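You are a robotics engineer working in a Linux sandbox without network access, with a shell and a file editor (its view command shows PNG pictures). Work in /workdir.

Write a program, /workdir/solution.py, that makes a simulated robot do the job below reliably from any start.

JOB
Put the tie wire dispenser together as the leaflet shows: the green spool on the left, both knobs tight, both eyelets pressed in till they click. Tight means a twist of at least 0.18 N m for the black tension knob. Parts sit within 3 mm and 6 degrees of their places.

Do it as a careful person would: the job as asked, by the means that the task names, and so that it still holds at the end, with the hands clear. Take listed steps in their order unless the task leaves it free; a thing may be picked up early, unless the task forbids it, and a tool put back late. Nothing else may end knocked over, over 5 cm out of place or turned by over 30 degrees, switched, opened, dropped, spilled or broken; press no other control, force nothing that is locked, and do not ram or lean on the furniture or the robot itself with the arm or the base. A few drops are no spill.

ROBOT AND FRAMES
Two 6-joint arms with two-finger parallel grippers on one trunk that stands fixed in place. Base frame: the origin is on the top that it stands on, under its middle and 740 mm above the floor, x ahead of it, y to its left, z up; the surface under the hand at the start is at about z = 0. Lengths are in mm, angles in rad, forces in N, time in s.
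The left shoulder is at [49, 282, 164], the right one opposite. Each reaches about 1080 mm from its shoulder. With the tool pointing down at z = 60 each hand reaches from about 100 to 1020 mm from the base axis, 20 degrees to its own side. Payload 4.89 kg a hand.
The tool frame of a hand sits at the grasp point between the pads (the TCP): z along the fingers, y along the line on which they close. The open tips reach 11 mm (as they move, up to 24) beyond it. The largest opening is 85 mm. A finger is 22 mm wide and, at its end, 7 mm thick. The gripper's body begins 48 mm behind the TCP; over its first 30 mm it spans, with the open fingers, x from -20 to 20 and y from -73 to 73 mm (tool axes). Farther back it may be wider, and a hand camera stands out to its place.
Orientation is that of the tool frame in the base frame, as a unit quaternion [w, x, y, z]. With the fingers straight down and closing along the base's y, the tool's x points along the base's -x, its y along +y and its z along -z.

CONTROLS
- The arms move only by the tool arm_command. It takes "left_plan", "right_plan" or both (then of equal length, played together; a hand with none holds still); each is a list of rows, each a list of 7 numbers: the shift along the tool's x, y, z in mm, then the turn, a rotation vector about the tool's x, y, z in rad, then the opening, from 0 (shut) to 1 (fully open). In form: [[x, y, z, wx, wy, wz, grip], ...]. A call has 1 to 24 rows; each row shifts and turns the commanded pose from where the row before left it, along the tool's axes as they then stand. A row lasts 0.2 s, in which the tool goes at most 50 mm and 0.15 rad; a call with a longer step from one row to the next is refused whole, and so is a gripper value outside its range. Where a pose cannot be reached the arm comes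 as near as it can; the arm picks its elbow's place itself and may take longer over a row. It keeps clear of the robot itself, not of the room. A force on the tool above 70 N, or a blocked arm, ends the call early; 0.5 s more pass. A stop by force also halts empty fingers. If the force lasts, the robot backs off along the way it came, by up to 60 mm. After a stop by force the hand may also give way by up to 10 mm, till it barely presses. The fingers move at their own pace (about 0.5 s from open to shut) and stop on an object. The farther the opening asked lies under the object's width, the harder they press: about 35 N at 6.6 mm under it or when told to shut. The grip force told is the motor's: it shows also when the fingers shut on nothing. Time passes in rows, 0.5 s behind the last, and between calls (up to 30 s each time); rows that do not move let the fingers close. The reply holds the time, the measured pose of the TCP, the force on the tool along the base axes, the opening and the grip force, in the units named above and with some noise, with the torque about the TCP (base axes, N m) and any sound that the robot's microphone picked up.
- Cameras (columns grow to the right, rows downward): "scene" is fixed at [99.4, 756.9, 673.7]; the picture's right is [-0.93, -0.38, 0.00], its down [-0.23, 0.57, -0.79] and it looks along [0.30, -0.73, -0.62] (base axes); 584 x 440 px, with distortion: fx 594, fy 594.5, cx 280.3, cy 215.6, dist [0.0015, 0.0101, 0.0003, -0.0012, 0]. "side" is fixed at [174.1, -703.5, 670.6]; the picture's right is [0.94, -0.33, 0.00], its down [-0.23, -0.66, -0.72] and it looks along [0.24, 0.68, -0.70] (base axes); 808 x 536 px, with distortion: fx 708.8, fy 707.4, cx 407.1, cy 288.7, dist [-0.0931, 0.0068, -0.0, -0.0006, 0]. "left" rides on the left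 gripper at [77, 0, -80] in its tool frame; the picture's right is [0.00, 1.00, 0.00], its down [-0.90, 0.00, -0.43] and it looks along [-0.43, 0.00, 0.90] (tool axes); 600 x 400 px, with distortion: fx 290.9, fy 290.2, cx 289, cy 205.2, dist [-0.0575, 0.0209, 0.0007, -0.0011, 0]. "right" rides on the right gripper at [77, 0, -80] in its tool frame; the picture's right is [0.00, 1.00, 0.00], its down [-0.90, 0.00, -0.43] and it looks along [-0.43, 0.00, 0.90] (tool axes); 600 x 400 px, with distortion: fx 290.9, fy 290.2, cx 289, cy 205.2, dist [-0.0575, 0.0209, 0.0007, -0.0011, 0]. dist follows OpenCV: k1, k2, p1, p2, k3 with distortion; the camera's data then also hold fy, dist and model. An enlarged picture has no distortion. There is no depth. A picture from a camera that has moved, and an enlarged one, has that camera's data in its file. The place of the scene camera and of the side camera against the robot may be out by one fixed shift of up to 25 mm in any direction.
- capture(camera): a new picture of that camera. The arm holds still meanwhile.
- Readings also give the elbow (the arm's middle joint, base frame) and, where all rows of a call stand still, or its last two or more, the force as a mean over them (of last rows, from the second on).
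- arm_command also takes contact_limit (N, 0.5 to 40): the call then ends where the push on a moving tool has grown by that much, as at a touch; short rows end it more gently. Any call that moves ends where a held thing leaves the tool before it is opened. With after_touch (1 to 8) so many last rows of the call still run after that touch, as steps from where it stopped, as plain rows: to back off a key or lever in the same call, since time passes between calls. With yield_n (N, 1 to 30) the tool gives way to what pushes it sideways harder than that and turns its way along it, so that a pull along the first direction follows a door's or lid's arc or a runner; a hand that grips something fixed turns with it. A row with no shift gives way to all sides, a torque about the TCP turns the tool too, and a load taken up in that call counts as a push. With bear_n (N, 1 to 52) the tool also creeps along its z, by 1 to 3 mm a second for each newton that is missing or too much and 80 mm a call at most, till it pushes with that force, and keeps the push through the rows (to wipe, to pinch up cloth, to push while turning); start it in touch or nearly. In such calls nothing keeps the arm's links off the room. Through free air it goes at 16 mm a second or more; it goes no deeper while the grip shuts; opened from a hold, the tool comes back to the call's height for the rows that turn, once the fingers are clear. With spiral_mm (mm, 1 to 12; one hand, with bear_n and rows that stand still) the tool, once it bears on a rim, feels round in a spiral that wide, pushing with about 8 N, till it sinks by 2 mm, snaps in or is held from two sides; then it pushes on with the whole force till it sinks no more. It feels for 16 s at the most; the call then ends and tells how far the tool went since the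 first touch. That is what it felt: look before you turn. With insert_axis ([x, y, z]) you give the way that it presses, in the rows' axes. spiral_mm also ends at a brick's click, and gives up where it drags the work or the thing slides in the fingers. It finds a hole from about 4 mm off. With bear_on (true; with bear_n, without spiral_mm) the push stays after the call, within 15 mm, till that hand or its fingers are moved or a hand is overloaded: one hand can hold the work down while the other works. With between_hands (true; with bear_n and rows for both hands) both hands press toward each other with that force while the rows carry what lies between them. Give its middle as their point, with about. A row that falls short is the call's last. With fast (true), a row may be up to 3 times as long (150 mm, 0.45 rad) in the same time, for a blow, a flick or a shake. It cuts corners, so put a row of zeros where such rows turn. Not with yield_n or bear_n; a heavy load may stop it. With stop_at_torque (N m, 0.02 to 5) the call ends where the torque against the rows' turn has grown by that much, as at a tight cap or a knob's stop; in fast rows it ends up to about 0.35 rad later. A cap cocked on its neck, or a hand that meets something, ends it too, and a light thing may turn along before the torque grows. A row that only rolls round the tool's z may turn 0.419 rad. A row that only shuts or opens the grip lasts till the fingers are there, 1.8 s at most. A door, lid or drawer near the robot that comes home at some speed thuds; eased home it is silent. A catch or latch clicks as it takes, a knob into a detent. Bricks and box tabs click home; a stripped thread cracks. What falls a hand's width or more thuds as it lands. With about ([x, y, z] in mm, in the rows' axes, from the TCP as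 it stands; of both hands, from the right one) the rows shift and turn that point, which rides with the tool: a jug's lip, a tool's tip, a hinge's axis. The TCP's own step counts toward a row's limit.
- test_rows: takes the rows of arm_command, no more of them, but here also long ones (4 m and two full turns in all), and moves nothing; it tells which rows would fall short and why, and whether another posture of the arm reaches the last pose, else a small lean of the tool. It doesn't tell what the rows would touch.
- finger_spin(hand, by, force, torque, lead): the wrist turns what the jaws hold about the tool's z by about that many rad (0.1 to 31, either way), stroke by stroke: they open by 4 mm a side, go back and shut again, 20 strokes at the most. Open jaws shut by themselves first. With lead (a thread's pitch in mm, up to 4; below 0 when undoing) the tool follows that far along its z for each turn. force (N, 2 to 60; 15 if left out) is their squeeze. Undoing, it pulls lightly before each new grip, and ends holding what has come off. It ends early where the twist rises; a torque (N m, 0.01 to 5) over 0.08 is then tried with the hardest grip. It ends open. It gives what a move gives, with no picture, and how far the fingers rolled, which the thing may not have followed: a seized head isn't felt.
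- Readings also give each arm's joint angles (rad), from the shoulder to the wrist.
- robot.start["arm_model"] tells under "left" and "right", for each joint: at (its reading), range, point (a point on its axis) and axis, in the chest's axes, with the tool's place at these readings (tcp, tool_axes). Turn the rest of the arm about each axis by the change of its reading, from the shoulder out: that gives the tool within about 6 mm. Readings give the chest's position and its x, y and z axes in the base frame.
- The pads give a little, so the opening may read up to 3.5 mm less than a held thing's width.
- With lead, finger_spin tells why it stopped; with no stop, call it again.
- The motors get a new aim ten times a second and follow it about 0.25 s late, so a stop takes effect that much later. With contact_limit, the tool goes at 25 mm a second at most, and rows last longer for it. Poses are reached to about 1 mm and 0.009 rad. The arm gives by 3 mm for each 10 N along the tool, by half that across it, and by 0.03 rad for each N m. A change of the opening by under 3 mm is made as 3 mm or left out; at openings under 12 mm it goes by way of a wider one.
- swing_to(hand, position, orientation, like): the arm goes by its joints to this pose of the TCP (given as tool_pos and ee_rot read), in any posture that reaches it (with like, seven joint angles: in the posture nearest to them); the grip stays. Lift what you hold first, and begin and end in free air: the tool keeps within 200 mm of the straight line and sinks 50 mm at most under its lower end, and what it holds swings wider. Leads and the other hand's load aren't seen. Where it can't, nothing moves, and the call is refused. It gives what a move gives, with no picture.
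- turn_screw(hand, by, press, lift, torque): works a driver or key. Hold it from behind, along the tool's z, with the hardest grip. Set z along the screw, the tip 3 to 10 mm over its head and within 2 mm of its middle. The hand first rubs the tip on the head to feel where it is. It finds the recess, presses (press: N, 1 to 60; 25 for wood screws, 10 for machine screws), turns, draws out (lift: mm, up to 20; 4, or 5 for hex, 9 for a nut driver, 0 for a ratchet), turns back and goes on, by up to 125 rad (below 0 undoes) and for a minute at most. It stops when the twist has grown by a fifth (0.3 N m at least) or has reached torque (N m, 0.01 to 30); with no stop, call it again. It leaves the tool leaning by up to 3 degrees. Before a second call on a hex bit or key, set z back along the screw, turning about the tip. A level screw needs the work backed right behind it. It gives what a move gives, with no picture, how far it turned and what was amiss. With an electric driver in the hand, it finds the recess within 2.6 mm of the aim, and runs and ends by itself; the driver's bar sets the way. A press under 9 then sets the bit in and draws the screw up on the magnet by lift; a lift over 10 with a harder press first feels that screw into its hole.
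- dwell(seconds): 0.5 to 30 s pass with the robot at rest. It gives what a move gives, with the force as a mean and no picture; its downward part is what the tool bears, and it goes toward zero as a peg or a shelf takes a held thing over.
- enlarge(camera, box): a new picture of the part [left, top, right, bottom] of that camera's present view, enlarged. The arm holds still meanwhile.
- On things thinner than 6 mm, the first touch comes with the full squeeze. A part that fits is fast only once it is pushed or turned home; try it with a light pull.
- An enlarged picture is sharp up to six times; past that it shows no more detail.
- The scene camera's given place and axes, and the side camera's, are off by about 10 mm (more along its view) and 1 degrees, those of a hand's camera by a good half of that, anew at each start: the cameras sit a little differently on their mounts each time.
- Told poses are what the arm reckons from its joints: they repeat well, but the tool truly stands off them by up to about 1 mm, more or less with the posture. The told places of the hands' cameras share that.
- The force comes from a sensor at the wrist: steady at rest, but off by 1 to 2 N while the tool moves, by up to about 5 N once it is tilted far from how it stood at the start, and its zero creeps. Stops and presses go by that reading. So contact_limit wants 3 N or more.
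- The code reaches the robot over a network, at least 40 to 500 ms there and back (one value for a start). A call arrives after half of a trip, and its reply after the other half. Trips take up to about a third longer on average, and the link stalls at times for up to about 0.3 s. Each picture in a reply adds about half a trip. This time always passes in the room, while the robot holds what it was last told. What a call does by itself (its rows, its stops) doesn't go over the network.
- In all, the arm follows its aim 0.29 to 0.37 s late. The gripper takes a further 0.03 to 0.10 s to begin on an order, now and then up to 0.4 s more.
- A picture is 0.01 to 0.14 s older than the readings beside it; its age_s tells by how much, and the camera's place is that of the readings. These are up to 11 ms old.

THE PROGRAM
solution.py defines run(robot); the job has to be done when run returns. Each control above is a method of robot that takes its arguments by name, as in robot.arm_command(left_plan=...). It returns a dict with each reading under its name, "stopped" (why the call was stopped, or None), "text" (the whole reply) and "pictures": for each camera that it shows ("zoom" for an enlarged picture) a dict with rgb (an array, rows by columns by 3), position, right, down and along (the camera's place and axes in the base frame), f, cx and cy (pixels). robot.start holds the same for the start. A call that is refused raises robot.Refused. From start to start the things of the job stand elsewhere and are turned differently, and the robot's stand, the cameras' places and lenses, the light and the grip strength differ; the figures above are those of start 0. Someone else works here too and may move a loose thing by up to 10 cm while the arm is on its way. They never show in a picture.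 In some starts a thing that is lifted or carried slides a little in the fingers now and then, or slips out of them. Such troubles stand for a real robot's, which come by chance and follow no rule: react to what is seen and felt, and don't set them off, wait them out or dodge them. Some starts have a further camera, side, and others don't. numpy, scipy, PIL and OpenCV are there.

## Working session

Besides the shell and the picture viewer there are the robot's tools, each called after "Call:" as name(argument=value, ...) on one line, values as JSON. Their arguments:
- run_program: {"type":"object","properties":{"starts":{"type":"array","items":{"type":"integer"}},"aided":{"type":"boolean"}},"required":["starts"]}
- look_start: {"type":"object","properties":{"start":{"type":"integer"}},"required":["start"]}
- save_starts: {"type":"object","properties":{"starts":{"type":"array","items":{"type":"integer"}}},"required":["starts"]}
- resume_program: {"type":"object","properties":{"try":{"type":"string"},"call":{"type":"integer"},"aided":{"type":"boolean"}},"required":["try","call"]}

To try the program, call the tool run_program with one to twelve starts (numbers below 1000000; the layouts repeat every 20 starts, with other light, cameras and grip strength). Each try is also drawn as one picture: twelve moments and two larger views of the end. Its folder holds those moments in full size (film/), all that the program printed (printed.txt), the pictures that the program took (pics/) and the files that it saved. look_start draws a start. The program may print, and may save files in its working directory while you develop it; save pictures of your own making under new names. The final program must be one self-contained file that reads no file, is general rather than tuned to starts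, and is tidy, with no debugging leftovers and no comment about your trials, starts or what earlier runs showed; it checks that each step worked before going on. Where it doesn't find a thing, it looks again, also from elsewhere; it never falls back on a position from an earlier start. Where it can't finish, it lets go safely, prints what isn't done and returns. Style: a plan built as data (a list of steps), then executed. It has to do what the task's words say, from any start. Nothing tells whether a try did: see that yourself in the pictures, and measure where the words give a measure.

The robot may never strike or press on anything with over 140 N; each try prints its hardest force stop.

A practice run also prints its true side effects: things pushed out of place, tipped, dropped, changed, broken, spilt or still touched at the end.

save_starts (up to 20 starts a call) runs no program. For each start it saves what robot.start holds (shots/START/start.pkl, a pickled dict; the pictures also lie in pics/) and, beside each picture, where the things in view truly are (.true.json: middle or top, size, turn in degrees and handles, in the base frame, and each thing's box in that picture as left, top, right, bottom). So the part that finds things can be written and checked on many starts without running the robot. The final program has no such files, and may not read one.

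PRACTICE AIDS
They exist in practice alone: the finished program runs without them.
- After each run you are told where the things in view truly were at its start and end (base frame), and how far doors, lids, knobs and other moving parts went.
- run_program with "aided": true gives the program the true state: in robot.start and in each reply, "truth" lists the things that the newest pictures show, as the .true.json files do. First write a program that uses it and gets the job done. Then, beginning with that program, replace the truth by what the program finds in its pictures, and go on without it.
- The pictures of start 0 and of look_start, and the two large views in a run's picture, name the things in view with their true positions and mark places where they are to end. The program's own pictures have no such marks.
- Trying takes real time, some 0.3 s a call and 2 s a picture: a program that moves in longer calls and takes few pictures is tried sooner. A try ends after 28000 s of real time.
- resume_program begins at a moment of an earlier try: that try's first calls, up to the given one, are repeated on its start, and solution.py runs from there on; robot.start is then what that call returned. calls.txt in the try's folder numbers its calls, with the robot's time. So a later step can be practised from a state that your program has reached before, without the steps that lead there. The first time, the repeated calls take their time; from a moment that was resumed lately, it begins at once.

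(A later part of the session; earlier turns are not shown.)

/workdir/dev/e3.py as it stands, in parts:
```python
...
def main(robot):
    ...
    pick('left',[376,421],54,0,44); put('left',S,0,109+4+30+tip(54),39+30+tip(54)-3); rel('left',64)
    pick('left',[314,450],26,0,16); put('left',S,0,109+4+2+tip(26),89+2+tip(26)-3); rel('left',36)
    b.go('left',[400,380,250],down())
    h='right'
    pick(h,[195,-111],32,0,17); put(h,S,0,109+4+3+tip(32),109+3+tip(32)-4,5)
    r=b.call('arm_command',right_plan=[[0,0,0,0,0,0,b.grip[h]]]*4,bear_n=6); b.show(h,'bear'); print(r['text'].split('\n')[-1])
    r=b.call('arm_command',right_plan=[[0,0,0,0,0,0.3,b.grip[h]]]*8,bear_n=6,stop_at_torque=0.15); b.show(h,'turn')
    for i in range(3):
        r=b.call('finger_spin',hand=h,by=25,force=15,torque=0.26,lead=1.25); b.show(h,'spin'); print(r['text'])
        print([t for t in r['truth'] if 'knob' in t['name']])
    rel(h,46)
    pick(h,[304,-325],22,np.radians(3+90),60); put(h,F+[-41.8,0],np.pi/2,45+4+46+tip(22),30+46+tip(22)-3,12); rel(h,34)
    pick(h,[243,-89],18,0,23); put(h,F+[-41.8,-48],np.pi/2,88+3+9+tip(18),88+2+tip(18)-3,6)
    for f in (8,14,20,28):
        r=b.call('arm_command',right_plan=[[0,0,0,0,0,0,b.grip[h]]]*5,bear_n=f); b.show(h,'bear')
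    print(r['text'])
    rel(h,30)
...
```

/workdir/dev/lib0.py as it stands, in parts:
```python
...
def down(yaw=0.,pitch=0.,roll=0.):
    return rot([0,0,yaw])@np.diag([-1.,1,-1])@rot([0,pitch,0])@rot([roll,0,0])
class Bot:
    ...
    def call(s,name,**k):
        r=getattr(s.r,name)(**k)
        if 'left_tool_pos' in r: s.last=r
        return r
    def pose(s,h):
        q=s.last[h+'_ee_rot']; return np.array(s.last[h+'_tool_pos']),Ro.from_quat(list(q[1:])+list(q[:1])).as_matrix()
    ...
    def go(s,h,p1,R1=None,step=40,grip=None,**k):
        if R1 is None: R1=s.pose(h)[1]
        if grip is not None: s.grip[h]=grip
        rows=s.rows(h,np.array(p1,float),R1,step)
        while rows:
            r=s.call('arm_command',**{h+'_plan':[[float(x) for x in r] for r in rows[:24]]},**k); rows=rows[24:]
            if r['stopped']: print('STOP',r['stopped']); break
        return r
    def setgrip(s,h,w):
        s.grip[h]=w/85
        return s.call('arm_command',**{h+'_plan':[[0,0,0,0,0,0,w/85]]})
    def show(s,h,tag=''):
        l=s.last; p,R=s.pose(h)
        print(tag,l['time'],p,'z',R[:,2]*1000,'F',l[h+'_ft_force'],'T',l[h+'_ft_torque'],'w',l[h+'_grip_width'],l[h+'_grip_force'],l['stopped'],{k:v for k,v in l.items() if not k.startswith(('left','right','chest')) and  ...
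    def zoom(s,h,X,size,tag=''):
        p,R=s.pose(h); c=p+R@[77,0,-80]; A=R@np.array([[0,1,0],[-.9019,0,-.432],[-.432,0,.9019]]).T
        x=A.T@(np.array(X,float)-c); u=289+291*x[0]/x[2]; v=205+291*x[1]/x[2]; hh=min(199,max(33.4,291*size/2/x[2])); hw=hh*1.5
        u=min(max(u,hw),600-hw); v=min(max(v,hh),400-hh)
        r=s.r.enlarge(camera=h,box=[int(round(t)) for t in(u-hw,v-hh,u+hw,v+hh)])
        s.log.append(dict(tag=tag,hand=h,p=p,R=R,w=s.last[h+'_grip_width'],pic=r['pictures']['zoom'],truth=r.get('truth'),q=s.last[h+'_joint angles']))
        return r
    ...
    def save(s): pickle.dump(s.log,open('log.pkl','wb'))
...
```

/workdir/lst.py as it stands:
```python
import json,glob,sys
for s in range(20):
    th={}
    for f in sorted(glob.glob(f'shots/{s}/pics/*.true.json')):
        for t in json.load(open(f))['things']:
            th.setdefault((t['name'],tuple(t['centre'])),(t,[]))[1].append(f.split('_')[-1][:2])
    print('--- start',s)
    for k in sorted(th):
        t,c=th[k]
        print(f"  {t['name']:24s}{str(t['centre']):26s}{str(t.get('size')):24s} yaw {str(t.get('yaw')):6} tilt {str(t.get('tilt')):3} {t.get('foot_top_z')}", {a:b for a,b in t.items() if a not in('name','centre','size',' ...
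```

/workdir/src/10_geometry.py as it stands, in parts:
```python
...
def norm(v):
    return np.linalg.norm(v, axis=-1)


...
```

View /workdir/v/a.png

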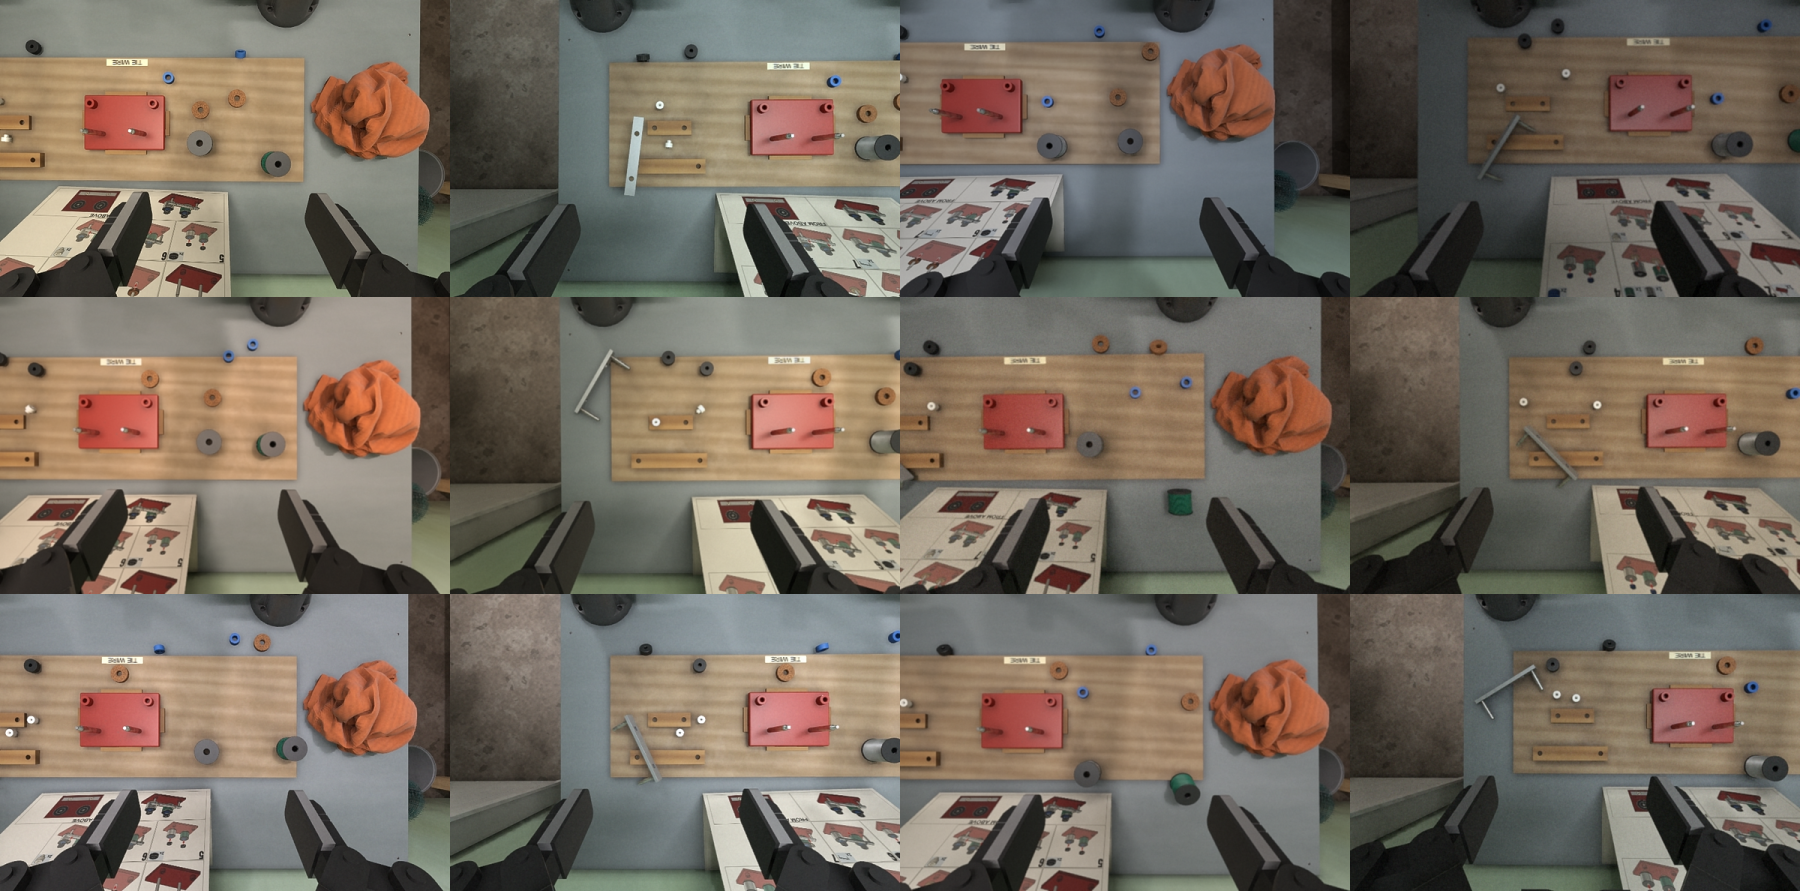

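View /workdir/v/b.png

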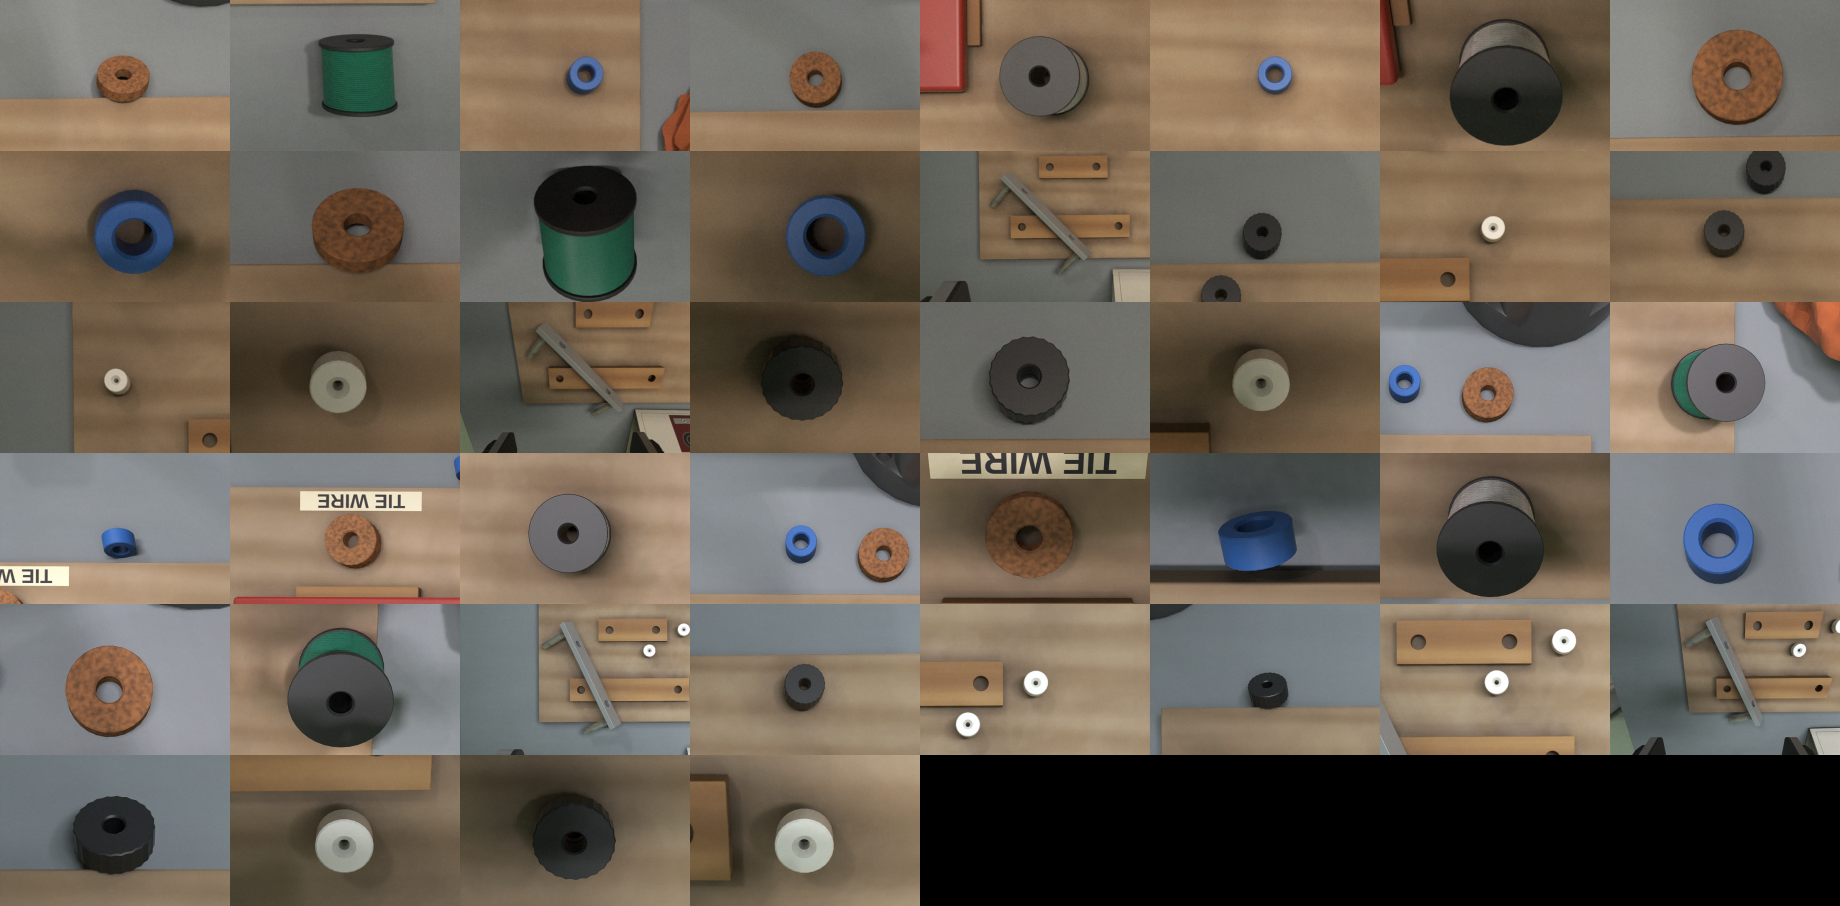

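```bash
cd /workdir; ls runs/007_start3; cat runs/007_start3/log.txt | cut -c1-400 | tail -60; python3 lst.py | sed -n '150,330p' | cut -c1-120 | grep -v leaflet | grep -v shirt | grep -v board
```

```text
calls.txt
film
film.png
log.pkl
log.txt
pics
printed.txt
solution.py
left_ft_force: [0.7, 0.3, -0.1]
left_mean force: [0.76, 0.19, -0.09]
left_ft_torque: [-0.03, 0.15, -0.01]
left_grip_width: 35.6
left_grip_force: 0.2
left_joint angles: [-0.284, -0.414, 0.0, 2.143, 1.728, 1.571, -0.284]
left_elbow: [-101.9, 364.9, 553.0]
right_tool_pos: [352.3, 127.6, 128.8]
right_ee_rot: [-0.002, -0.349, 0.937, 0.007]
right_ft_force: [0.2, 0.5, 0.7]
right_mean force: [0.04, 0.41, 0.41]
right_ft_torque: [-0.09, 0.02, -0.01]
right_grip_width: 47.2
right_grip_force: 0.0
right_joint angles: [0.857, 0.387, 0.0, 1.682, 2.072, 1.557, 0.145]
right_elbow: [160.0, -294.0, 557.8]
chest position: [0.1, -0.2, 163.7]
chest axes: [[1.0, 0.0, 0.0], [0.0, 1.0, 0.0], [0.0, 0.0, 1.0]]
fingers rolled: 4.468
strokes: 4
stopped: the twist at the wrist rose to the torque asked for
[{'name': 'black tension knob', 'centre': [352.0, 128.0, 109.0], 'size': [32.0, 32.0, 16.0], 'yaw': -5.0, 'tilt': 0, 'foot_top_z': [101.0, 117.0]}, {'name': 'black tension knob', 'centre': [156.0, -221.0, 14.0], 'size': [32.0, 32.0, 16.0], 'yaw': -155.0, 'tilt': 57, 'foot_top_z': [-6.0, 35.0]}]
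released 266.5 [352.3 127.6 128.8] z [  -8.64   11.72 -999.89] F [0.2, 0.6, 0.5] T [-0.09, 0.02, 0.0] w 47.2 0.0 None 
STOP stopped in row 4 (right hand): the force on the tool changed by as much as was asked; the commanded pose now lies on the row's line, as far along as the tool got
gripped 277.2 [ 304.2 -324.6   96.2] z [   -0.07     2.83 -1000.  ] F [-0.9, -0.2, 4.8] T [-0.06, -0.03, 0.01] w 14.0 0.6 None 
lifted 278.4 [ 303.4 -324.5  158.3] z [   1.59   -7.03 -999.97] F [-0.5, 0.2, -0.2] T [-0.03, -0.08, -0.01] w 14.0 0.1 None 
above 284.3 [283.4  79.8 119.2] z [   -1.41    -1.41 -1000.  ] F [-0.2, 0.4, 0.1] T [-0.07, -0.06, -0.02] w 14.0 0.1 None 
down 286.3 [283.3  80.1  97.2] z [   -1.41    -1.41 -1000.  ] F [0.6, 0.2, 0.5] T [-0.04, 0.08, 0.02] w 14.0 0.1 None 
released 287.5 [283.3  80.1  96.9] z [   -1.41    -1.41 -1000.  ] F [0.5, 0.5, 0.6] T [-0.09, 0.07, 0.03] w 34.0 0.1 None 
gripped 297.1 [243.2 -89.   47.1] z [   -0.    -2. -1000.] F [-0.3, 0.0, 0.4] T [-0.01, -0.05, 0.0] w 18.1 26.9 None 
lifted 298.6 [243.2 -89.1 159.7] z [   -0.    -2. -1000.] F [-0.1, 0.1, -0.4] T [-0.03, -0.02, -0.01] w 18.1 26.3 None 
above 303.6 [283.   31.9 123.8] z [    0.    -0. -1000.] F [-0.3, -0.3, 0.3] T [0.04, -0.04, 0.03] w 18.1 26.1 None 
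down 305.3 [283.6  32.  111.4] z [   -1.41    -1.41 -1000.  ] F [-0.6, 0.0, 0.7] T [-0.01, -0.08, 0.02] w 18.1 27.0 None 
bear 307.1 [284.   32.4  99.3] z [   -1.41    -1.41 -1000.  ] F [0.0, 0.6, 0.3] T [-0.1, -0.01, 0.0] w 18.1 26.4 None 
bear 308.9 [284.   32.4  75.1] z [    0.    -0. -1000.] F [0.3, 0.2, 1.5] T [-0.03, 0.03, -0.01] w 18.1 27.1 None 
bear 310.7 [283.9  32.3  63.1] z [    0.    -0. -1000.] F [-4.0, -3.8, 19.8] T [-0.15, -0.01, -0.01] w 18.1 26.2 None 
bear 312.6 [283.8  32.9  58. ] z [   -0.       2.83 -1000.  ] F [-3.7, -1.3, 20.5] T [0.04, -0.04, -0.01] w 18.1 25.7 None 
time: 312.6
left_tool_pos: [400.8, 379.7, 249.4]
left_ee_rot: [-0.001, 0.0, 1.0, -0.001]
left_ft_force: [0.8, 0.7, -0.2]
left_mean force: [0.59, 0.36, -0.13]
left_ft_torque: [-0.09, 0.14, 0.0]
left_grip_width: 35.6
left_grip_force: 0.1
left_joint angles: [-0.284, -0.414, 0.0, 2.143, 1.728, 1.571, -0.284]
left_elbow: [-101.9, 364.9, 553.0]
right_tool_pos: [283.8, 32.9, 58.0]
right_ee_rot: [-0.001, 0.708, -0.706, -0.001]
right_ft_force: [-3.7, -1.3, 20.5]
right_mean force: [-4.3, -2.44, 22.11]
right_ft_torque: [0.04, -0.04, -0.01]
right_grip_width: 18.1
right_grip_force: 25.7
right_joint angles: [0.841, 0.255, 0.0, 2.094, 2.353, 1.567, -0.731]
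right_elbow: [126.1, -335.1, 575.0]
right joints allow a turn about the tool's z of: [3.665, -2.269]
chest position: [0.1, -0.2, 163.7]
chest axes: [[1.0, 0.0, 0.0002], [0.0, 1.0, 0.0], [-0.0002, 0.0, 1.0]]
released 314.2 [283.6  32.8  57.9] z [   -0.       2.83 -1000.  ] F [-0.4, 0.1, 0.8] T [0.0, -0.07, -0.01] w 29.7 0.0 None 
  white guide eyelet      [329.0, -361.0, 23.0]     [18.0, 17.0, 17.0]       yaw -92.0  tilt 0   [14.0, 31.0] 
  white guide eyelet      [337.0, -185.0, 23.0]     [18.0, 17.0, 17.0]       yaw -178.0 tilt 0   [14.0, 31.0] 
  wire guide bridge       [465.0, -310.0, 30.0]     [168.0, 22.0, 58.0]      yaw -135.0 tilt 66  [8.0, 51.0] 
--- start 10
  bare wire spool         [495.0, 209.0, 39.0]      [55.0, 54.0, 50.0]       yaw -114.0 tilt 0   [14.0, 64.0] 
  black tension knob      [196.0, -317.0, 8.0]      [32.0, 32.0, 16.0]       yaw 168.0  tilt 0   [0.0, 16.0] 
  black tension knob      [262.0, -179.0, 22.0]     [32.0, 32.0, 16.0]       yaw -54.0  tilt 0   [14.0, 30.0] 
  blue thrust collar      [248.0, 263.0, 20.0]      [26.0, 25.0, 12.0]       yaw -64.0  tilt 0   [14.0, 26.0] 
  blue thrust collar      [293.0, 430.0, 20.0]      [26.0, 25.0, 12.0]       yaw 87.0   tilt 0   [14.0, 26.0] 
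  cork brake pad          [197.0, 325.0, 12.0]      [42.0, 42.0, 9.0]        yaw -153.0 tilt 22  [-3.0, 26.0] 
  cork brake pad          [288.0, 338.0, 19.0]      [42.0, 42.0, 9.0]        yaw 117.0  tilt 0   [14.0, 23.0] 
  green wire spool        [472.0, 398.0, 39.0]      [55.0, 54.0, 50.0]       yaw -73.0  tilt 0   [14.0, 64.0] 
  red dispenser foot      [375.0, 30.0, 62.0]       [190.0, 130.0, 95.0]     yaw -90.0  tilt 0   [14.0, 109.0] 
  white guide eyelet      [354.0, -162.0, 23.0]     [18.0, 17.0, 17.0]       yaw -77.0  tilt 0   [14.0, 31.0] 
  white guide eyelet      [397.0, -328.0, 23.0]     [18.0, 17.0, 17.0]       yaw 93.0   tilt 0   [14.0, 31.0] 
  wire guide bridge       [446.0, -184.0, 43.0]     [168.0, 22.0, 58.0]      yaw -53.0  tilt 0   [14.0, 72.0] 
--- start 11
  bare wire spool         [450.0, 240.0, 39.0]      [55.0, 54.0, 50.0]       yaw -90.0  tilt 0   [14.0, 64.0] 
  black tension knob      [202.0, -312.0, 11.0]     [32.0, 32.0, 16.0]       yaw -106.0 tilt 29  [-6.0, 28.0] 
  black tension knob      [246.0, -182.0, 22.0]     [32.0, 32.0, 16.0]       yaw 123.0  tilt 0   [14.0, 30.0] 
  blue thrust collar      [170.0, 307.0, 6.0]       [26.0, 25.0, 12.0]       yaw -111.0 tilt 180 [0.0, 12.0] 
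  blue thrust collar      [199.0, 120.0, 12.0]      [26.0, 25.0, 12.0]       yaw 100.0  tilt 90  [-4.0, 29.0] 
  cork brake pad          [178.0, 376.0, 5.0]       [42.0, 42.0, 9.0]        yaw 175.0  tilt 0   [0.0, 9.0] 
  cork brake pad          [262.0, 26.0, 19.0]       [42.0, 42.0, 9.0]        yaw -61.0  tilt 0   [14.0, 23.0] 
  green wire spool        [443.0, 437.0, 39.0]      [55.0, 54.0, 50.0]       yaw -100.0 tilt 0   [14.0, 64.0] 
  red dispenser foot      [375.0, 30.0, 62.0]       [190.0, 130.0, 95.0]     yaw -90.0  tilt 0   [14.0, 109.0] 
  white guide eyelet      [376.0, -179.0, 23.0]     [18.0, 17.0, 17.0]       yaw -96.0  tilt 0   [14.0, 31.0] 
  white guide eyelet      [407.0, -230.0, 23.0]     [18.0, 17.0, 17.0]       yaw -123.0 tilt 0   [14.0, 31.0] 
  wire guide bridge       [453.0, -336.0, 30.0]     [168.0, 22.0, 58.0]      yaw -155.0 tilt 66  [8.0, 51.0] 
--- start 12
  bare wire spool         [438.0, 312.0, 39.0]      [55.0, 54.0, 50.0]       yaw -166.0 tilt 0   [14.0, 64.0] 
  black tension knob      [184.0, -196.0, 8.0]      [32.0, 32.0, 16.0]       yaw 176.0  tilt 0   [0.0, 16.0] 
  black tension knob      [242.0, -140.0, 22.0]     [32.0, 32.0, 16.0]       yaw -18.0  tilt 0   [14.0, 30.0] 
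  blue thrust collar      [187.0, 293.0, 6.0]       [26.0, 25.0, 12.0]       yaw 107.0  tilt 0   [0.0, 12.0] 
  blue thrust collar      [232.0, 394.0, 20.0]      [26.0, 25.0, 12.0]       yaw 161.0  tilt 0   [14.0, 26.0] 
  cork brake pad          [278.0, 462.0, 19.0]      [42.0, 42.0, 9.0]        yaw -96.0  tilt 0   [14.0, 23.0] 
  cork brake pad          [337.0, 220.0, 19.0]      [42.0, 42.0, 9.0]        yaw -16.0  tilt 0   [14.0, 23.0] 
  green wire spool        [424.0, 433.0, 39.0]      [55.0, 54.0, 50.0]       yaw -15.0  tilt 0   [14.0, 64.0] 
  red dispenser foot      [375.0, 80.0, 62.0]       [190.0, 130.0, 95.0]     yaw -90.0  tilt 0   [14.0, 109.0] 
  white guide eyelet      [306.0, -164.0, 23.0]     [18.0, 17.0, 17.0]       yaw 137.0  tilt 0   [14.0, 31.0] 
  white guide eyelet      [398.0, -148.0, 23.0]     [18.0, 17.0, 17.0]       yaw 73.0   tilt 5   [13.0, 32.0] 
  wire guide bridge       [478.0, -240.0, 27.0]     [168.0, 22.0, 58.0]      yaw -150.0 tilt 56  [-6.0, 60.0] 
--- start 13
  bare wire spool         [346.0, 175.0, 39.0]      [55.0, 54.0, 50.0]       yaw 116.0  tilt 0   [14.0, 64.0] 
  black tension knob      [142.0, -227.0, 8.0]      [32.0, 32.0, 16.0]       yaw -154.0 tilt 0   [0.0, 16.0] 
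  black tension knob      [198.0, -309.0, 22.0]     [32.0, 32.0, 16.0]       yaw 14.0   tilt 0   [14.0, 30.0] 
  blue thrust collar      [128.0, 168.0, 6.0]       [26.0, 25.0, 12.0]       yaw 125.0  tilt 0   [0.0, 12.0] 
  blue thrust collar      [218.0, 9.0, 20.0]        [26.0, 25.0, 12.0]       yaw 69.0   tilt 0   [14.0, 26.0] 
  cork brake pad          [149.0, 91.0, 12.0]       [42.0, 42.0, 9.0]        yaw -56.0  tilt 23  [-4.0, 28.0] 
  cork brake pad          [243.0, 348.0, 19.0]      [42.0, 42.0, 9.0]        yaw 1.0    tilt 0   [14.0, 23.0] 
  green wire spool        [456.0, 371.0, 39.0]      [55.0, 54.0, 50.0]       yaw -15.0  tilt 0   [14.0, 64.0] 
  red dispenser foot      [325.0, -20.0, 62.0]      [190.0, 130.0, 95.0]     yaw -90.0  tilt 0   [14.0, 109.0] 
  white guide eyelet      [215.0, -137.0, 23.0]     [18.0, 17.0, 17.0]       yaw 112.0  tilt 0   [14.0, 31.0] 
  white guide eyelet      [252.0, -319.0, 23.0]     [18.0, 17.0, 17.0]       yaw 81.0   tilt 0   [14.0, 31.0] 
  wire guide bridge       [392.0, -427.0, 43.0]     [168.0, 22.0, 58.0]      yaw 168.0  tilt 0   [14.0, 72.0] 
--- start 14
  bare wire spool         [496.0, 188.0, 39.0]      [55.0, 54.0, 50.0]       yaw 106.0  tilt 0   [14.0, 64.0] 
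  black tension knob      [203.0, -166.0, 11.0]     [32.0, 32.0, 16.0]       yaw 132.0  tilt 28  [-7.0, 29.0] 
  black tension knob      [254.0, -302.0, 22.0]     [32.0, 32.0, 16.0]       yaw -113.0 tilt 0   [14.0, 30.0] 
  blue thrust collar      [200.0, 336.0, 6.0]       [26.0, 25.0, 12.0]       yaw 61.0   tilt 0   [0.0, 12.0] 
  blue thrust collar      [307.0, 172.0, 20.0]      [26.0, 25.0, 12.0]       yaw -128.0 tilt 0   [14.0, 26.0] 
  cork brake pad          [254.0, 114.0, 19.0]      [42.0, 42.0, 9.0]        yaw -67.0  tilt 0   [14.0, 23.0] 
  cork brake pad          [328.0, 427.0, 19.0]      [42.0, 42.0, 9.0]        yaw -173.0 tilt 0   [14.0, 23.0] 
  green wire spool        [532.0, 408.0, 34.0]      [55.0, 54.0, 50.0]       yaw 90.0   tilt 24  [0.0, 68.0] 
  red dispenser foot      [375.0, 30.0, 62.0]       [190.0, 130.0, 95.0]     yaw -90.0  tilt 0   [14.0, 109.0] 
  white guide eyelet      [326.0, -292.0, 23.0]     [18.0, 17.0, 17.0]       yaw -88.0  tilt 0   [14.0, 31.0] 
  white guide eyelet      [334.0, -246.0, 23.0]     [18.0, 17.0, 17.0]       yaw 163.0  tilt 0   [14.0, 31.0] 
  wire guide bridge       [323.0, -403.0, 19.0]     [168.0, 22.0, 58.0]      yaw -62.0  tilt 81  [-8.0, 47.0] 
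--- start 15
  bare wire spool         [461.0, 177.0, 39.0]      [55.0, 54.0, 50.0]       yaw 151.0  tilt 0   [14.0, 64.0] 
  black tension knob      [171.0, -162.0, 8.0]      [32.0, 32.0, 16.0]       yaw -170.0 tilt 0   [0.0, 16.0] 
  black tension knob      [254.0, -215.0, 22.0]     [32.0, 32.0, 16.0]       yaw 43.0   tilt 0   [14.0, 30.0] 
  blue thrust collar      [190.0, 379.0, 6.0]       [26.0, 25.0, 12.0]       yaw -160.0 tilt 0   [0.0, 12.0] 
  blue thrust collar      [331.0, 186.0, 20.0]      [26.0, 25.0, 12.0]       yaw -112.0 tilt 0   [14.0, 26.0] 
  cork brake pad          [176.0, 255.0, 5.0]       [42.0, 42.0, 9.0]        yaw 25.0   tilt 0   [0.0, 9.0] 
  cork brake pad          [191.0, 185.0, 5.0]       [42.0, 42.0, 9.0]        yaw -144.0 tilt 0   [0.0, 9.0] 
  green wire spool        [403.0, 341.0, 39.0]      [55.0, 54.0, 50.0]       yaw -76.0  tilt 0   [14.0, 64.0] 
  white guide eyelet      [319.0, -173.0, 23.0]     [18.0, 17.0, 17.0]       yaw -171.0 tilt 0   [14.0, 31.0] 
  white guide eyelet      [398.0, -225.0, 23.0]     [18.0, 17.0, 17.0]       yaw 156.0  tilt 7   [13.0, 33.0] 
  wire guide bridge       [488.0, -323.0, 30.0]     [168.0, 22.0, 58.0]      yaw -131.0 tilt 66  [8.0, 51.0] 
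--- start 16
  bare wire spool         [431.0, 251.0, 39.0]      [55.0, 54.0, 50.0]       yaw 47.0   tilt 0   [14.0, 64.0] 
  black tension knob      [176.0, -217.0, 8.0]      [32.0, 32.0, 16.0]       yaw -34.0  tilt 0   [0.0, 16.0] 
  black tension knob      [234.0, -296.0, 22.0]     [32.0, 32.0, 16.0]       yaw -117.0 tilt 0   [14.0, 30.0] 
  blue thrust collar      [357.0, 171.0, 20.0]      [26.0, 25.0, 12.0]       yaw -17.0  tilt 0   [14.0, 26.0] 
  blue thrust collar      [363.0, 389.0, 20.0]      [26.0, 25.0, 12.0]       yaw -131.0 tilt 0   [14.0, 26.0] 
  cork brake pad          [185.0, 296.0, 5.0]       [42.0, 42.0, 9.0]        yaw -36.0  tilt 0   [0.0, 9.0] 
  cork brake pad          [219.0, 76.0, 19.0]       [42.0, 42.0, 9.0]        yaw -76.0  tilt 0   [14.0, 23.0] 
  green wire spool        [436.0, 387.0, 39.0]      [55.0, 54.0, 50.0]       yaw -108.0 tilt 0   [14.0, 64.0] 
  red dispenser foot      [375.0, 30.0, 62.0]       [190.0, 130.0, 95.0]     yaw -90.0  tilt 0   [14.0, 109.0] 
  white guide eyelet      [303.0, -244.0, 23.0]     [18.0, 17.0, 17.0]       yaw 55.0   tilt 0   [14.0, 31.0] 
  white guide eyelet      [404.0, -305.0, 23.0]     [18.0, 17.0, 17.0]       yaw 176.0  tilt 0   [14.0, 31.0] 
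  wire guide bridge       [309.0, -386.0, 43.0]     [168.0, 22.0, 58.0]      yaw -180.0 tilt 0   [14.0, 72.0] 
--- start 17
  bare wire spool         [390.0, 143.0, 39.0]      [55.0, 54.0, 50.0]       yaw -75.0  tilt 0   [14.0, 64.0] 
  black tension knob      [132.0, -286.0, 8.0]      [32.0, 32.0, 16.0]       yaw 72.0   tilt 0   [0.0, 16.0] 
  black tension knob      [141.0, -222.0, 8.0]      [32.0, 32.0, 16.0]       yaw -31.0  tilt 0   [0.0, 16.0] 
  blue thrust collar      [176.0, 305.0, 20.0]      [26.0, 25.0, 12.0]       yaw -32.0  tilt 0   [14.0, 26.0] 
  blue thrust collar      [232.0, 387.0, 20.0]      [26.0, 25.0, 12.0]       yaw -156.0 tilt 0   [14.0, 26.0] 
  cork brake pad          [171.0, -8.0, 19.0]       [42.0, 42.0, 9.0]        yaw -150.0 tilt 0   [14.0, 23.0] 
  cork brake pad          [181.0, 246.0, 19.0]      [42.0, 42.0, 9.0]        yaw -4.0   tilt 0   [14.0, 23.0] 
  green wire spool        [420.0, 342.0, 39.0]      [55.0, 54.0, 50.0]       yaw -23.0  tilt 0   [14.0, 64.0] 
  red dispenser foot      [325.0, -20.0, 62.0]      [190.0, 130.0, 95.0]     yaw -90.0  tilt 0   [14.0, 109.0] 
  white guide eyelet      [282.0, -185.0, 23.0]     [18.0, 17.0, 17.0]       yaw 109.0  tilt 0   [14.0, 31.0] 
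  white guide eyelet      [290.0, -341.0, 23.0]     [18.0, 17.0, 17.0]       yaw 18.0   tilt 0   [14.0, 31.0] 
  wire guide bridge       [444.0, -394.0, 22.0]     [168.0, 22.0, 58.0]      yaw -17.0  tilt 83  [8.0, 37.0] 
--- start 18
  bare wire spool         [492.0, 164.0, 39.0]      [55.0, 54.0, 50.0]       yaw 12.0   tilt 0   [14.0, 64.0] 
  black tension knob      [190.0, -321.0, 8.0]      [32.0, 32.0, 16.0]       yaw -20.0  tilt 0   [0.0, 16.0] 
  black tension knob      [193.0, -259.0, 8.0]      [32.0, 32.0, 16.0]       yaw 169.0  tilt 0   [0.0, 16.0] 
  blue thrust collar      [218.0, 412.0, 20.0]      [26.0, 25.0, 12.0]       yaw 121.0  tilt 0   [14.0, 26.0] 
  blue thrust collar      [320.0, 334.0, 20.0]      [26.0, 25.0, 12.0]       yaw -19.0  tilt 0   [14.0, 26.0] 
  cork brake pad          [174.0, 230.0, 5.0]       [42.0, 42.0, 9.0]        yaw -150.0 tilt 0   [0.0, 9.0] 
  cork brake pad          [224.0, 155.0, 19.0]      [42.0, 42.0, 9.0]        yaw -62.0  tilt 0   [14.0, 23.0] 
  green wire spool        [377.0, 233.0, 39.0]      [55.0, 54.0, 50.0]       yaw -54.0  tilt 0   [14.0, 64.0] 
  red dispenser foot      [375.0, 30.0, 62.0]       [190.0, 130.0, 95.0]     yaw -90.0  tilt 0   [14.0, 109.0] 
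  white guide eyelet      [307.0, -285.0, 23.0]     [18.0, 17.0, 17.0]       yaw -55.0  tilt 0   [14.0, 31.0] 
  white guide eyelet      [350.0, -215.0, 23.0]     [18.0, 17.0, 17.0]       yaw 28.0   tilt 5   [13.0, 32.0] 
  wire guide bridge       [466.0, -183.0, 43.0]     [168.0, 22.0, 58.0]      yaw -136.0 tilt 0   [14.0, 72.0] 
--- start 19
  bare wire spool         [488.0, 183.0, 39.0]      [55.0, 54.0, 50.0]       yaw -79.0  tilt 0   [14.0, 64.0] 
  black tension knob      [229.0, -287.0, 22.0]     [32.0, 32.0, 16.0]       yaw -33.0  tilt 0   [14.0, 30.0] 
  black tension knob      [240.0, -220.0, 22.0]     [32.0, 32.0, 16.0]       yaw 167.0  tilt 0   [14.0, 30.0] 
  blue thrust collar      [185.0, 220.0, 6.0]       [26.0, 25.0, 12.0]       yaw -88.0  tilt 180 [0.0, 12.0] 
  blue thrust collar      [218.0, 291.0, 20.0]      [26.0, 25.0, 12.0]       yaw -17.0  tilt 0   [14.0, 26.0] 
  cork brake pad          [172.0, -15.0, 5.0]       [42.0, 42.0, 9.0]        yaw -159.0 tilt 0   [0.0, 9.0] 
  cork brake pad          [302.0, 370.0, 19.0]      [42.0, 42.0, 9.0]        yaw -5.0   tilt 0   [14.0, 23.0] 
  green wire spool        [468.0, 408.0, 39.0]      [55.0, 54.0, 50.0]       yaw 29.0   tilt 0   [14.0, 64.0] 
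  red dispenser foot      [375.0, 30.0, 62.0]       [190.0, 130.0, 95.0]     yaw -90.0  tilt 0   [14.0, 109.0] 
  white guide eyelet      [399.0, -347.0, 23.0]     [18.0, 17.0, 17.0]       yaw -128.0 tilt 0   [14.0, 31.0] 
  white guide eyelet      [408.0, -245.0, 23.0]     [18.0, 17.0, 17.0]       yaw 16.0   tilt 0   [14.0, 31.0] 
  wire guide bridge       [465.0, -260.0, 43.0]     [168.0, 22.0, 58.0]      yaw -90.0  tilt 0   [14.0, 72.0] 
```

```bash
cd /workdir; cat > dev/e5.py <<'E'
import sys
def tip(w): return 24.2-57.3+np.sqrt(57.3**2-(w/2-6)**2)
def run(robot):
    out=sys.stdout; sys.stdout=open('log.txt','w')
    try: main(robot)
    finally: sys.stdout.close(); sys.stdout=out
def main(robot):
    b=Bot(robot)
    T={(t['name'],tuple(t['centre'])):t for t in robot.start['truth']}
    get=lambda n:[t for t in T.values() if n in t['name']]
    b.go('right',[400,-330,300],down()); b.go('left',[400,330,300],down())
    def fine(h,T,R):
        for i in range(5):
            b.go(h,T,R)
            if np.linalg.norm((b.pose(h)[0]-T)[:2])<.35: break
    def pick(h,X,w,yaw,ztip):
        R=down(yaw); b.go(h,[X[0],X[1],150],R,grip=min(85,w+14)/85)
        fine(h,np.array([X[0],X[1],ztip+tip(w)+20]),R); b.go(h,[X[0],X[1],ztip+tip(w)],R,step=5,contact_limit=8)
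        b.setgrip(h,w-8); b.show(h,'gripped'); b.go(h,[X[0],X[1],180],R); b.show(h,'lifted')
    def put(h,X,yaw,z0,z1,lim=8):
        R=down(yaw); b.go(h,[X[0],X[1],180],R); fine(h,np.array([X[0],X[1],z0]),R); b.show(h,'above')
        b.go(h,[X[0],X[1],z1],R,step=4,contact_limit=lim); b.show(h,'down')
    def rel(h,w):
        b.setgrip(h,w); b.show(h,'released'); p,R=b.pose(h); b.go(h,[p[0],p[1],180],R)
    def tr(r,n): print([t for t in r.get('truth',[]) if n in t['name']])
    F=np.array(get('foot')[0]['centre'][:2]); S=F+[27.3,48]
    key=tuple(get('bridge')[0]['centre'][:2]) if get('bridge') else None
    print(F,key)
    if abs(F[1]-80)<1 or key==(465.0,-260.0):
        h='right'; B=get('bridge')[0]; yaw=np.radians(B['yaw']); yaw=(yaw+np.pi/2)%np.pi-np.pi/2
        if yaw<-1.2: yaw+=np.pi
        pick(h,B['centre'],22,yaw,60); b.zoom(h,b.pose(h)[0]-[0,0,30],200,'inhand'); put(h,F+[-41.7,0],np.pi/2,45+4+46+tip(22),30+46+tip(22)-8,10)
        for f in (10,20):
            r=b.call('arm_command',right_plan=[[0,0,0,0,0,0,b.grip[h]]]*5,bear_n=f); b.show(h,'bear')
        rel(h,34); r=b.zoom(h,[F[0]-42,F[1],70],200,'after'); tr(r,'bridge')
        for E,s in zip(get('eyelet'),(1,-1)):
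            pick(h,E['centre'],18,0,23); b.zoom(h,b.pose(h)[0]-[0,0,20],60,'inhand'); put(h,F+[-41.7,s*48],np.pi/2 if s>0 else 0,88+3+9+tip(18),88+2+tip(18)-3,5)
            if s>0:
                for f in (8,12,16,20,25,30):
                    r=b.call('arm_command',right_plan=[[0,0,0,0,0,0,b.grip[h]]]*5,bear_n=f); b.show(h,'bear')
            else:
                for i in range(14):
                    r=b.call('arm_command',right_plan=[[0,0,1,0,0,0,b.grip[h]]]+[[0,0,0,0,0,0,b.grip[h]]]*2); b.show(h,'step')
                    if r['right_ft_force'][2]>32: break
            print(r['text'][-300:]); tr(r,'eyelet')
            rel(h,30); r=b.zoom(h,[F[0]-42,F[1]+s*48,90],60,'after'); tr(r,'eyelet')
    else:
        flat=lambda n:sorted([t for t in get(n) if t['tilt']==0 and t['foot_top_z'][0]>13],key=lambda t:-t['centre'][0])[0]['centre']
        pick('left',flat('pad'),42,0,15.5); put('left',S,0,109+4+1.5+tip(42),109-44); rel('left',50)
        pick('left',flat('green'),54,0,44); put('left',S,0,109+4+30+tip(54),39+30+tip(54)-3); rel('left',64)
        pick('left',flat('collar'),26,0,16); put('left',S,0,109+4+2+tip(26),89+2+tip(26)-3); rel('left',36)
        b.go('left',[400,400,250],down())
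        h='right'
        pick(h,flat('knob'),32,0,17)
        if abs(F[0]-325)<1:
            b.go(h,[S[0],S[1],180],down()); q6=b.last['right_joint angles'][-1]; print('q6',q6)
            def roll(a,grip,dz=0,step=.41,**k):
                n=int(np.ceil(abs(a)/step)); r=b.call('arm_command',right_plan=[[0,0,dz/n,0,0,a/n,grip/85]]*n,**k); return r
            roll(-2.8-q6,24); b.show(h,'wound'); print(b.last['right_joint angles'])
            R=b.pose(h)[1]; yaw=np.arctan2(-R[0,1],R[1,1])
            put(h,S,yaw,109+4+3+tip(32),109+3+tip(32)-4,5)
            for i in range(8):
                r=roll(5.6,24,dz=0,bear_n=5,stop_at_torque=0.1) if i<2 else roll(5.6,24,dz=5.6/6.283*1.25,stop_at_torque=0.1); b.show(h,'turn'); print(r['right_joint angles']); tr(r,'knob')
                if r['stopped']: break
                b.setgrip(h,42); roll(-2.8-b.last['right_joint angles'][-1],42); b.setgrip(h,24); b.show(h,'regrip')
            b.setgrip(h,42); roll(-2.0-b.last['right_joint angles'][-1],42); b.setgrip(h,10); b.show(h,'regrip')
            for i in range(24):
                r=b.call('arm_command',right_plan=[[0,0,0,0,0,.06,10/85]]+[[0,0,0,0,0,0,10/85]]*2); print(r['right_joint angles'][-1],r['right_ft_torque'],r['right_ft_force'],r['right_grip_width'],[t['yaw'] for t in r.get('truth',[]) if 'knob' in t['name']],r.get('sound'))
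                if abs(r['right_ft_torque'][2])>.9: break
            print(r['text'])
        else:
            put(h,S,0,109+4+3+tip(32),109+3+tip(32)-4,5)
            r=b.call('arm_command',right_plan=[[0,0,0,0,0,0.3,b.grip[h]]]*8,bear_n=6,stop_at_torque=0.15); b.show(h,'turn')
            r=b.call('finger_spin',hand=h,by=10,force=15); b.show(h,'spin'); tr(r,'knob')
            r=b.call('finger_spin',hand=h,by=10,force=15,lead=1.25); b.show(h,'spin'); tr(r,'knob')
            r=b.call('finger_spin',hand=h,by=20,force=15,torque=.3); b.show(h,'spin'); tr(r,'knob')
            print(r['text'][-300:])
        rel(h,46)
    b.save()
E
cat dev/lib0.py dev/e5.py > solution.py
```

```text
(no output)
```

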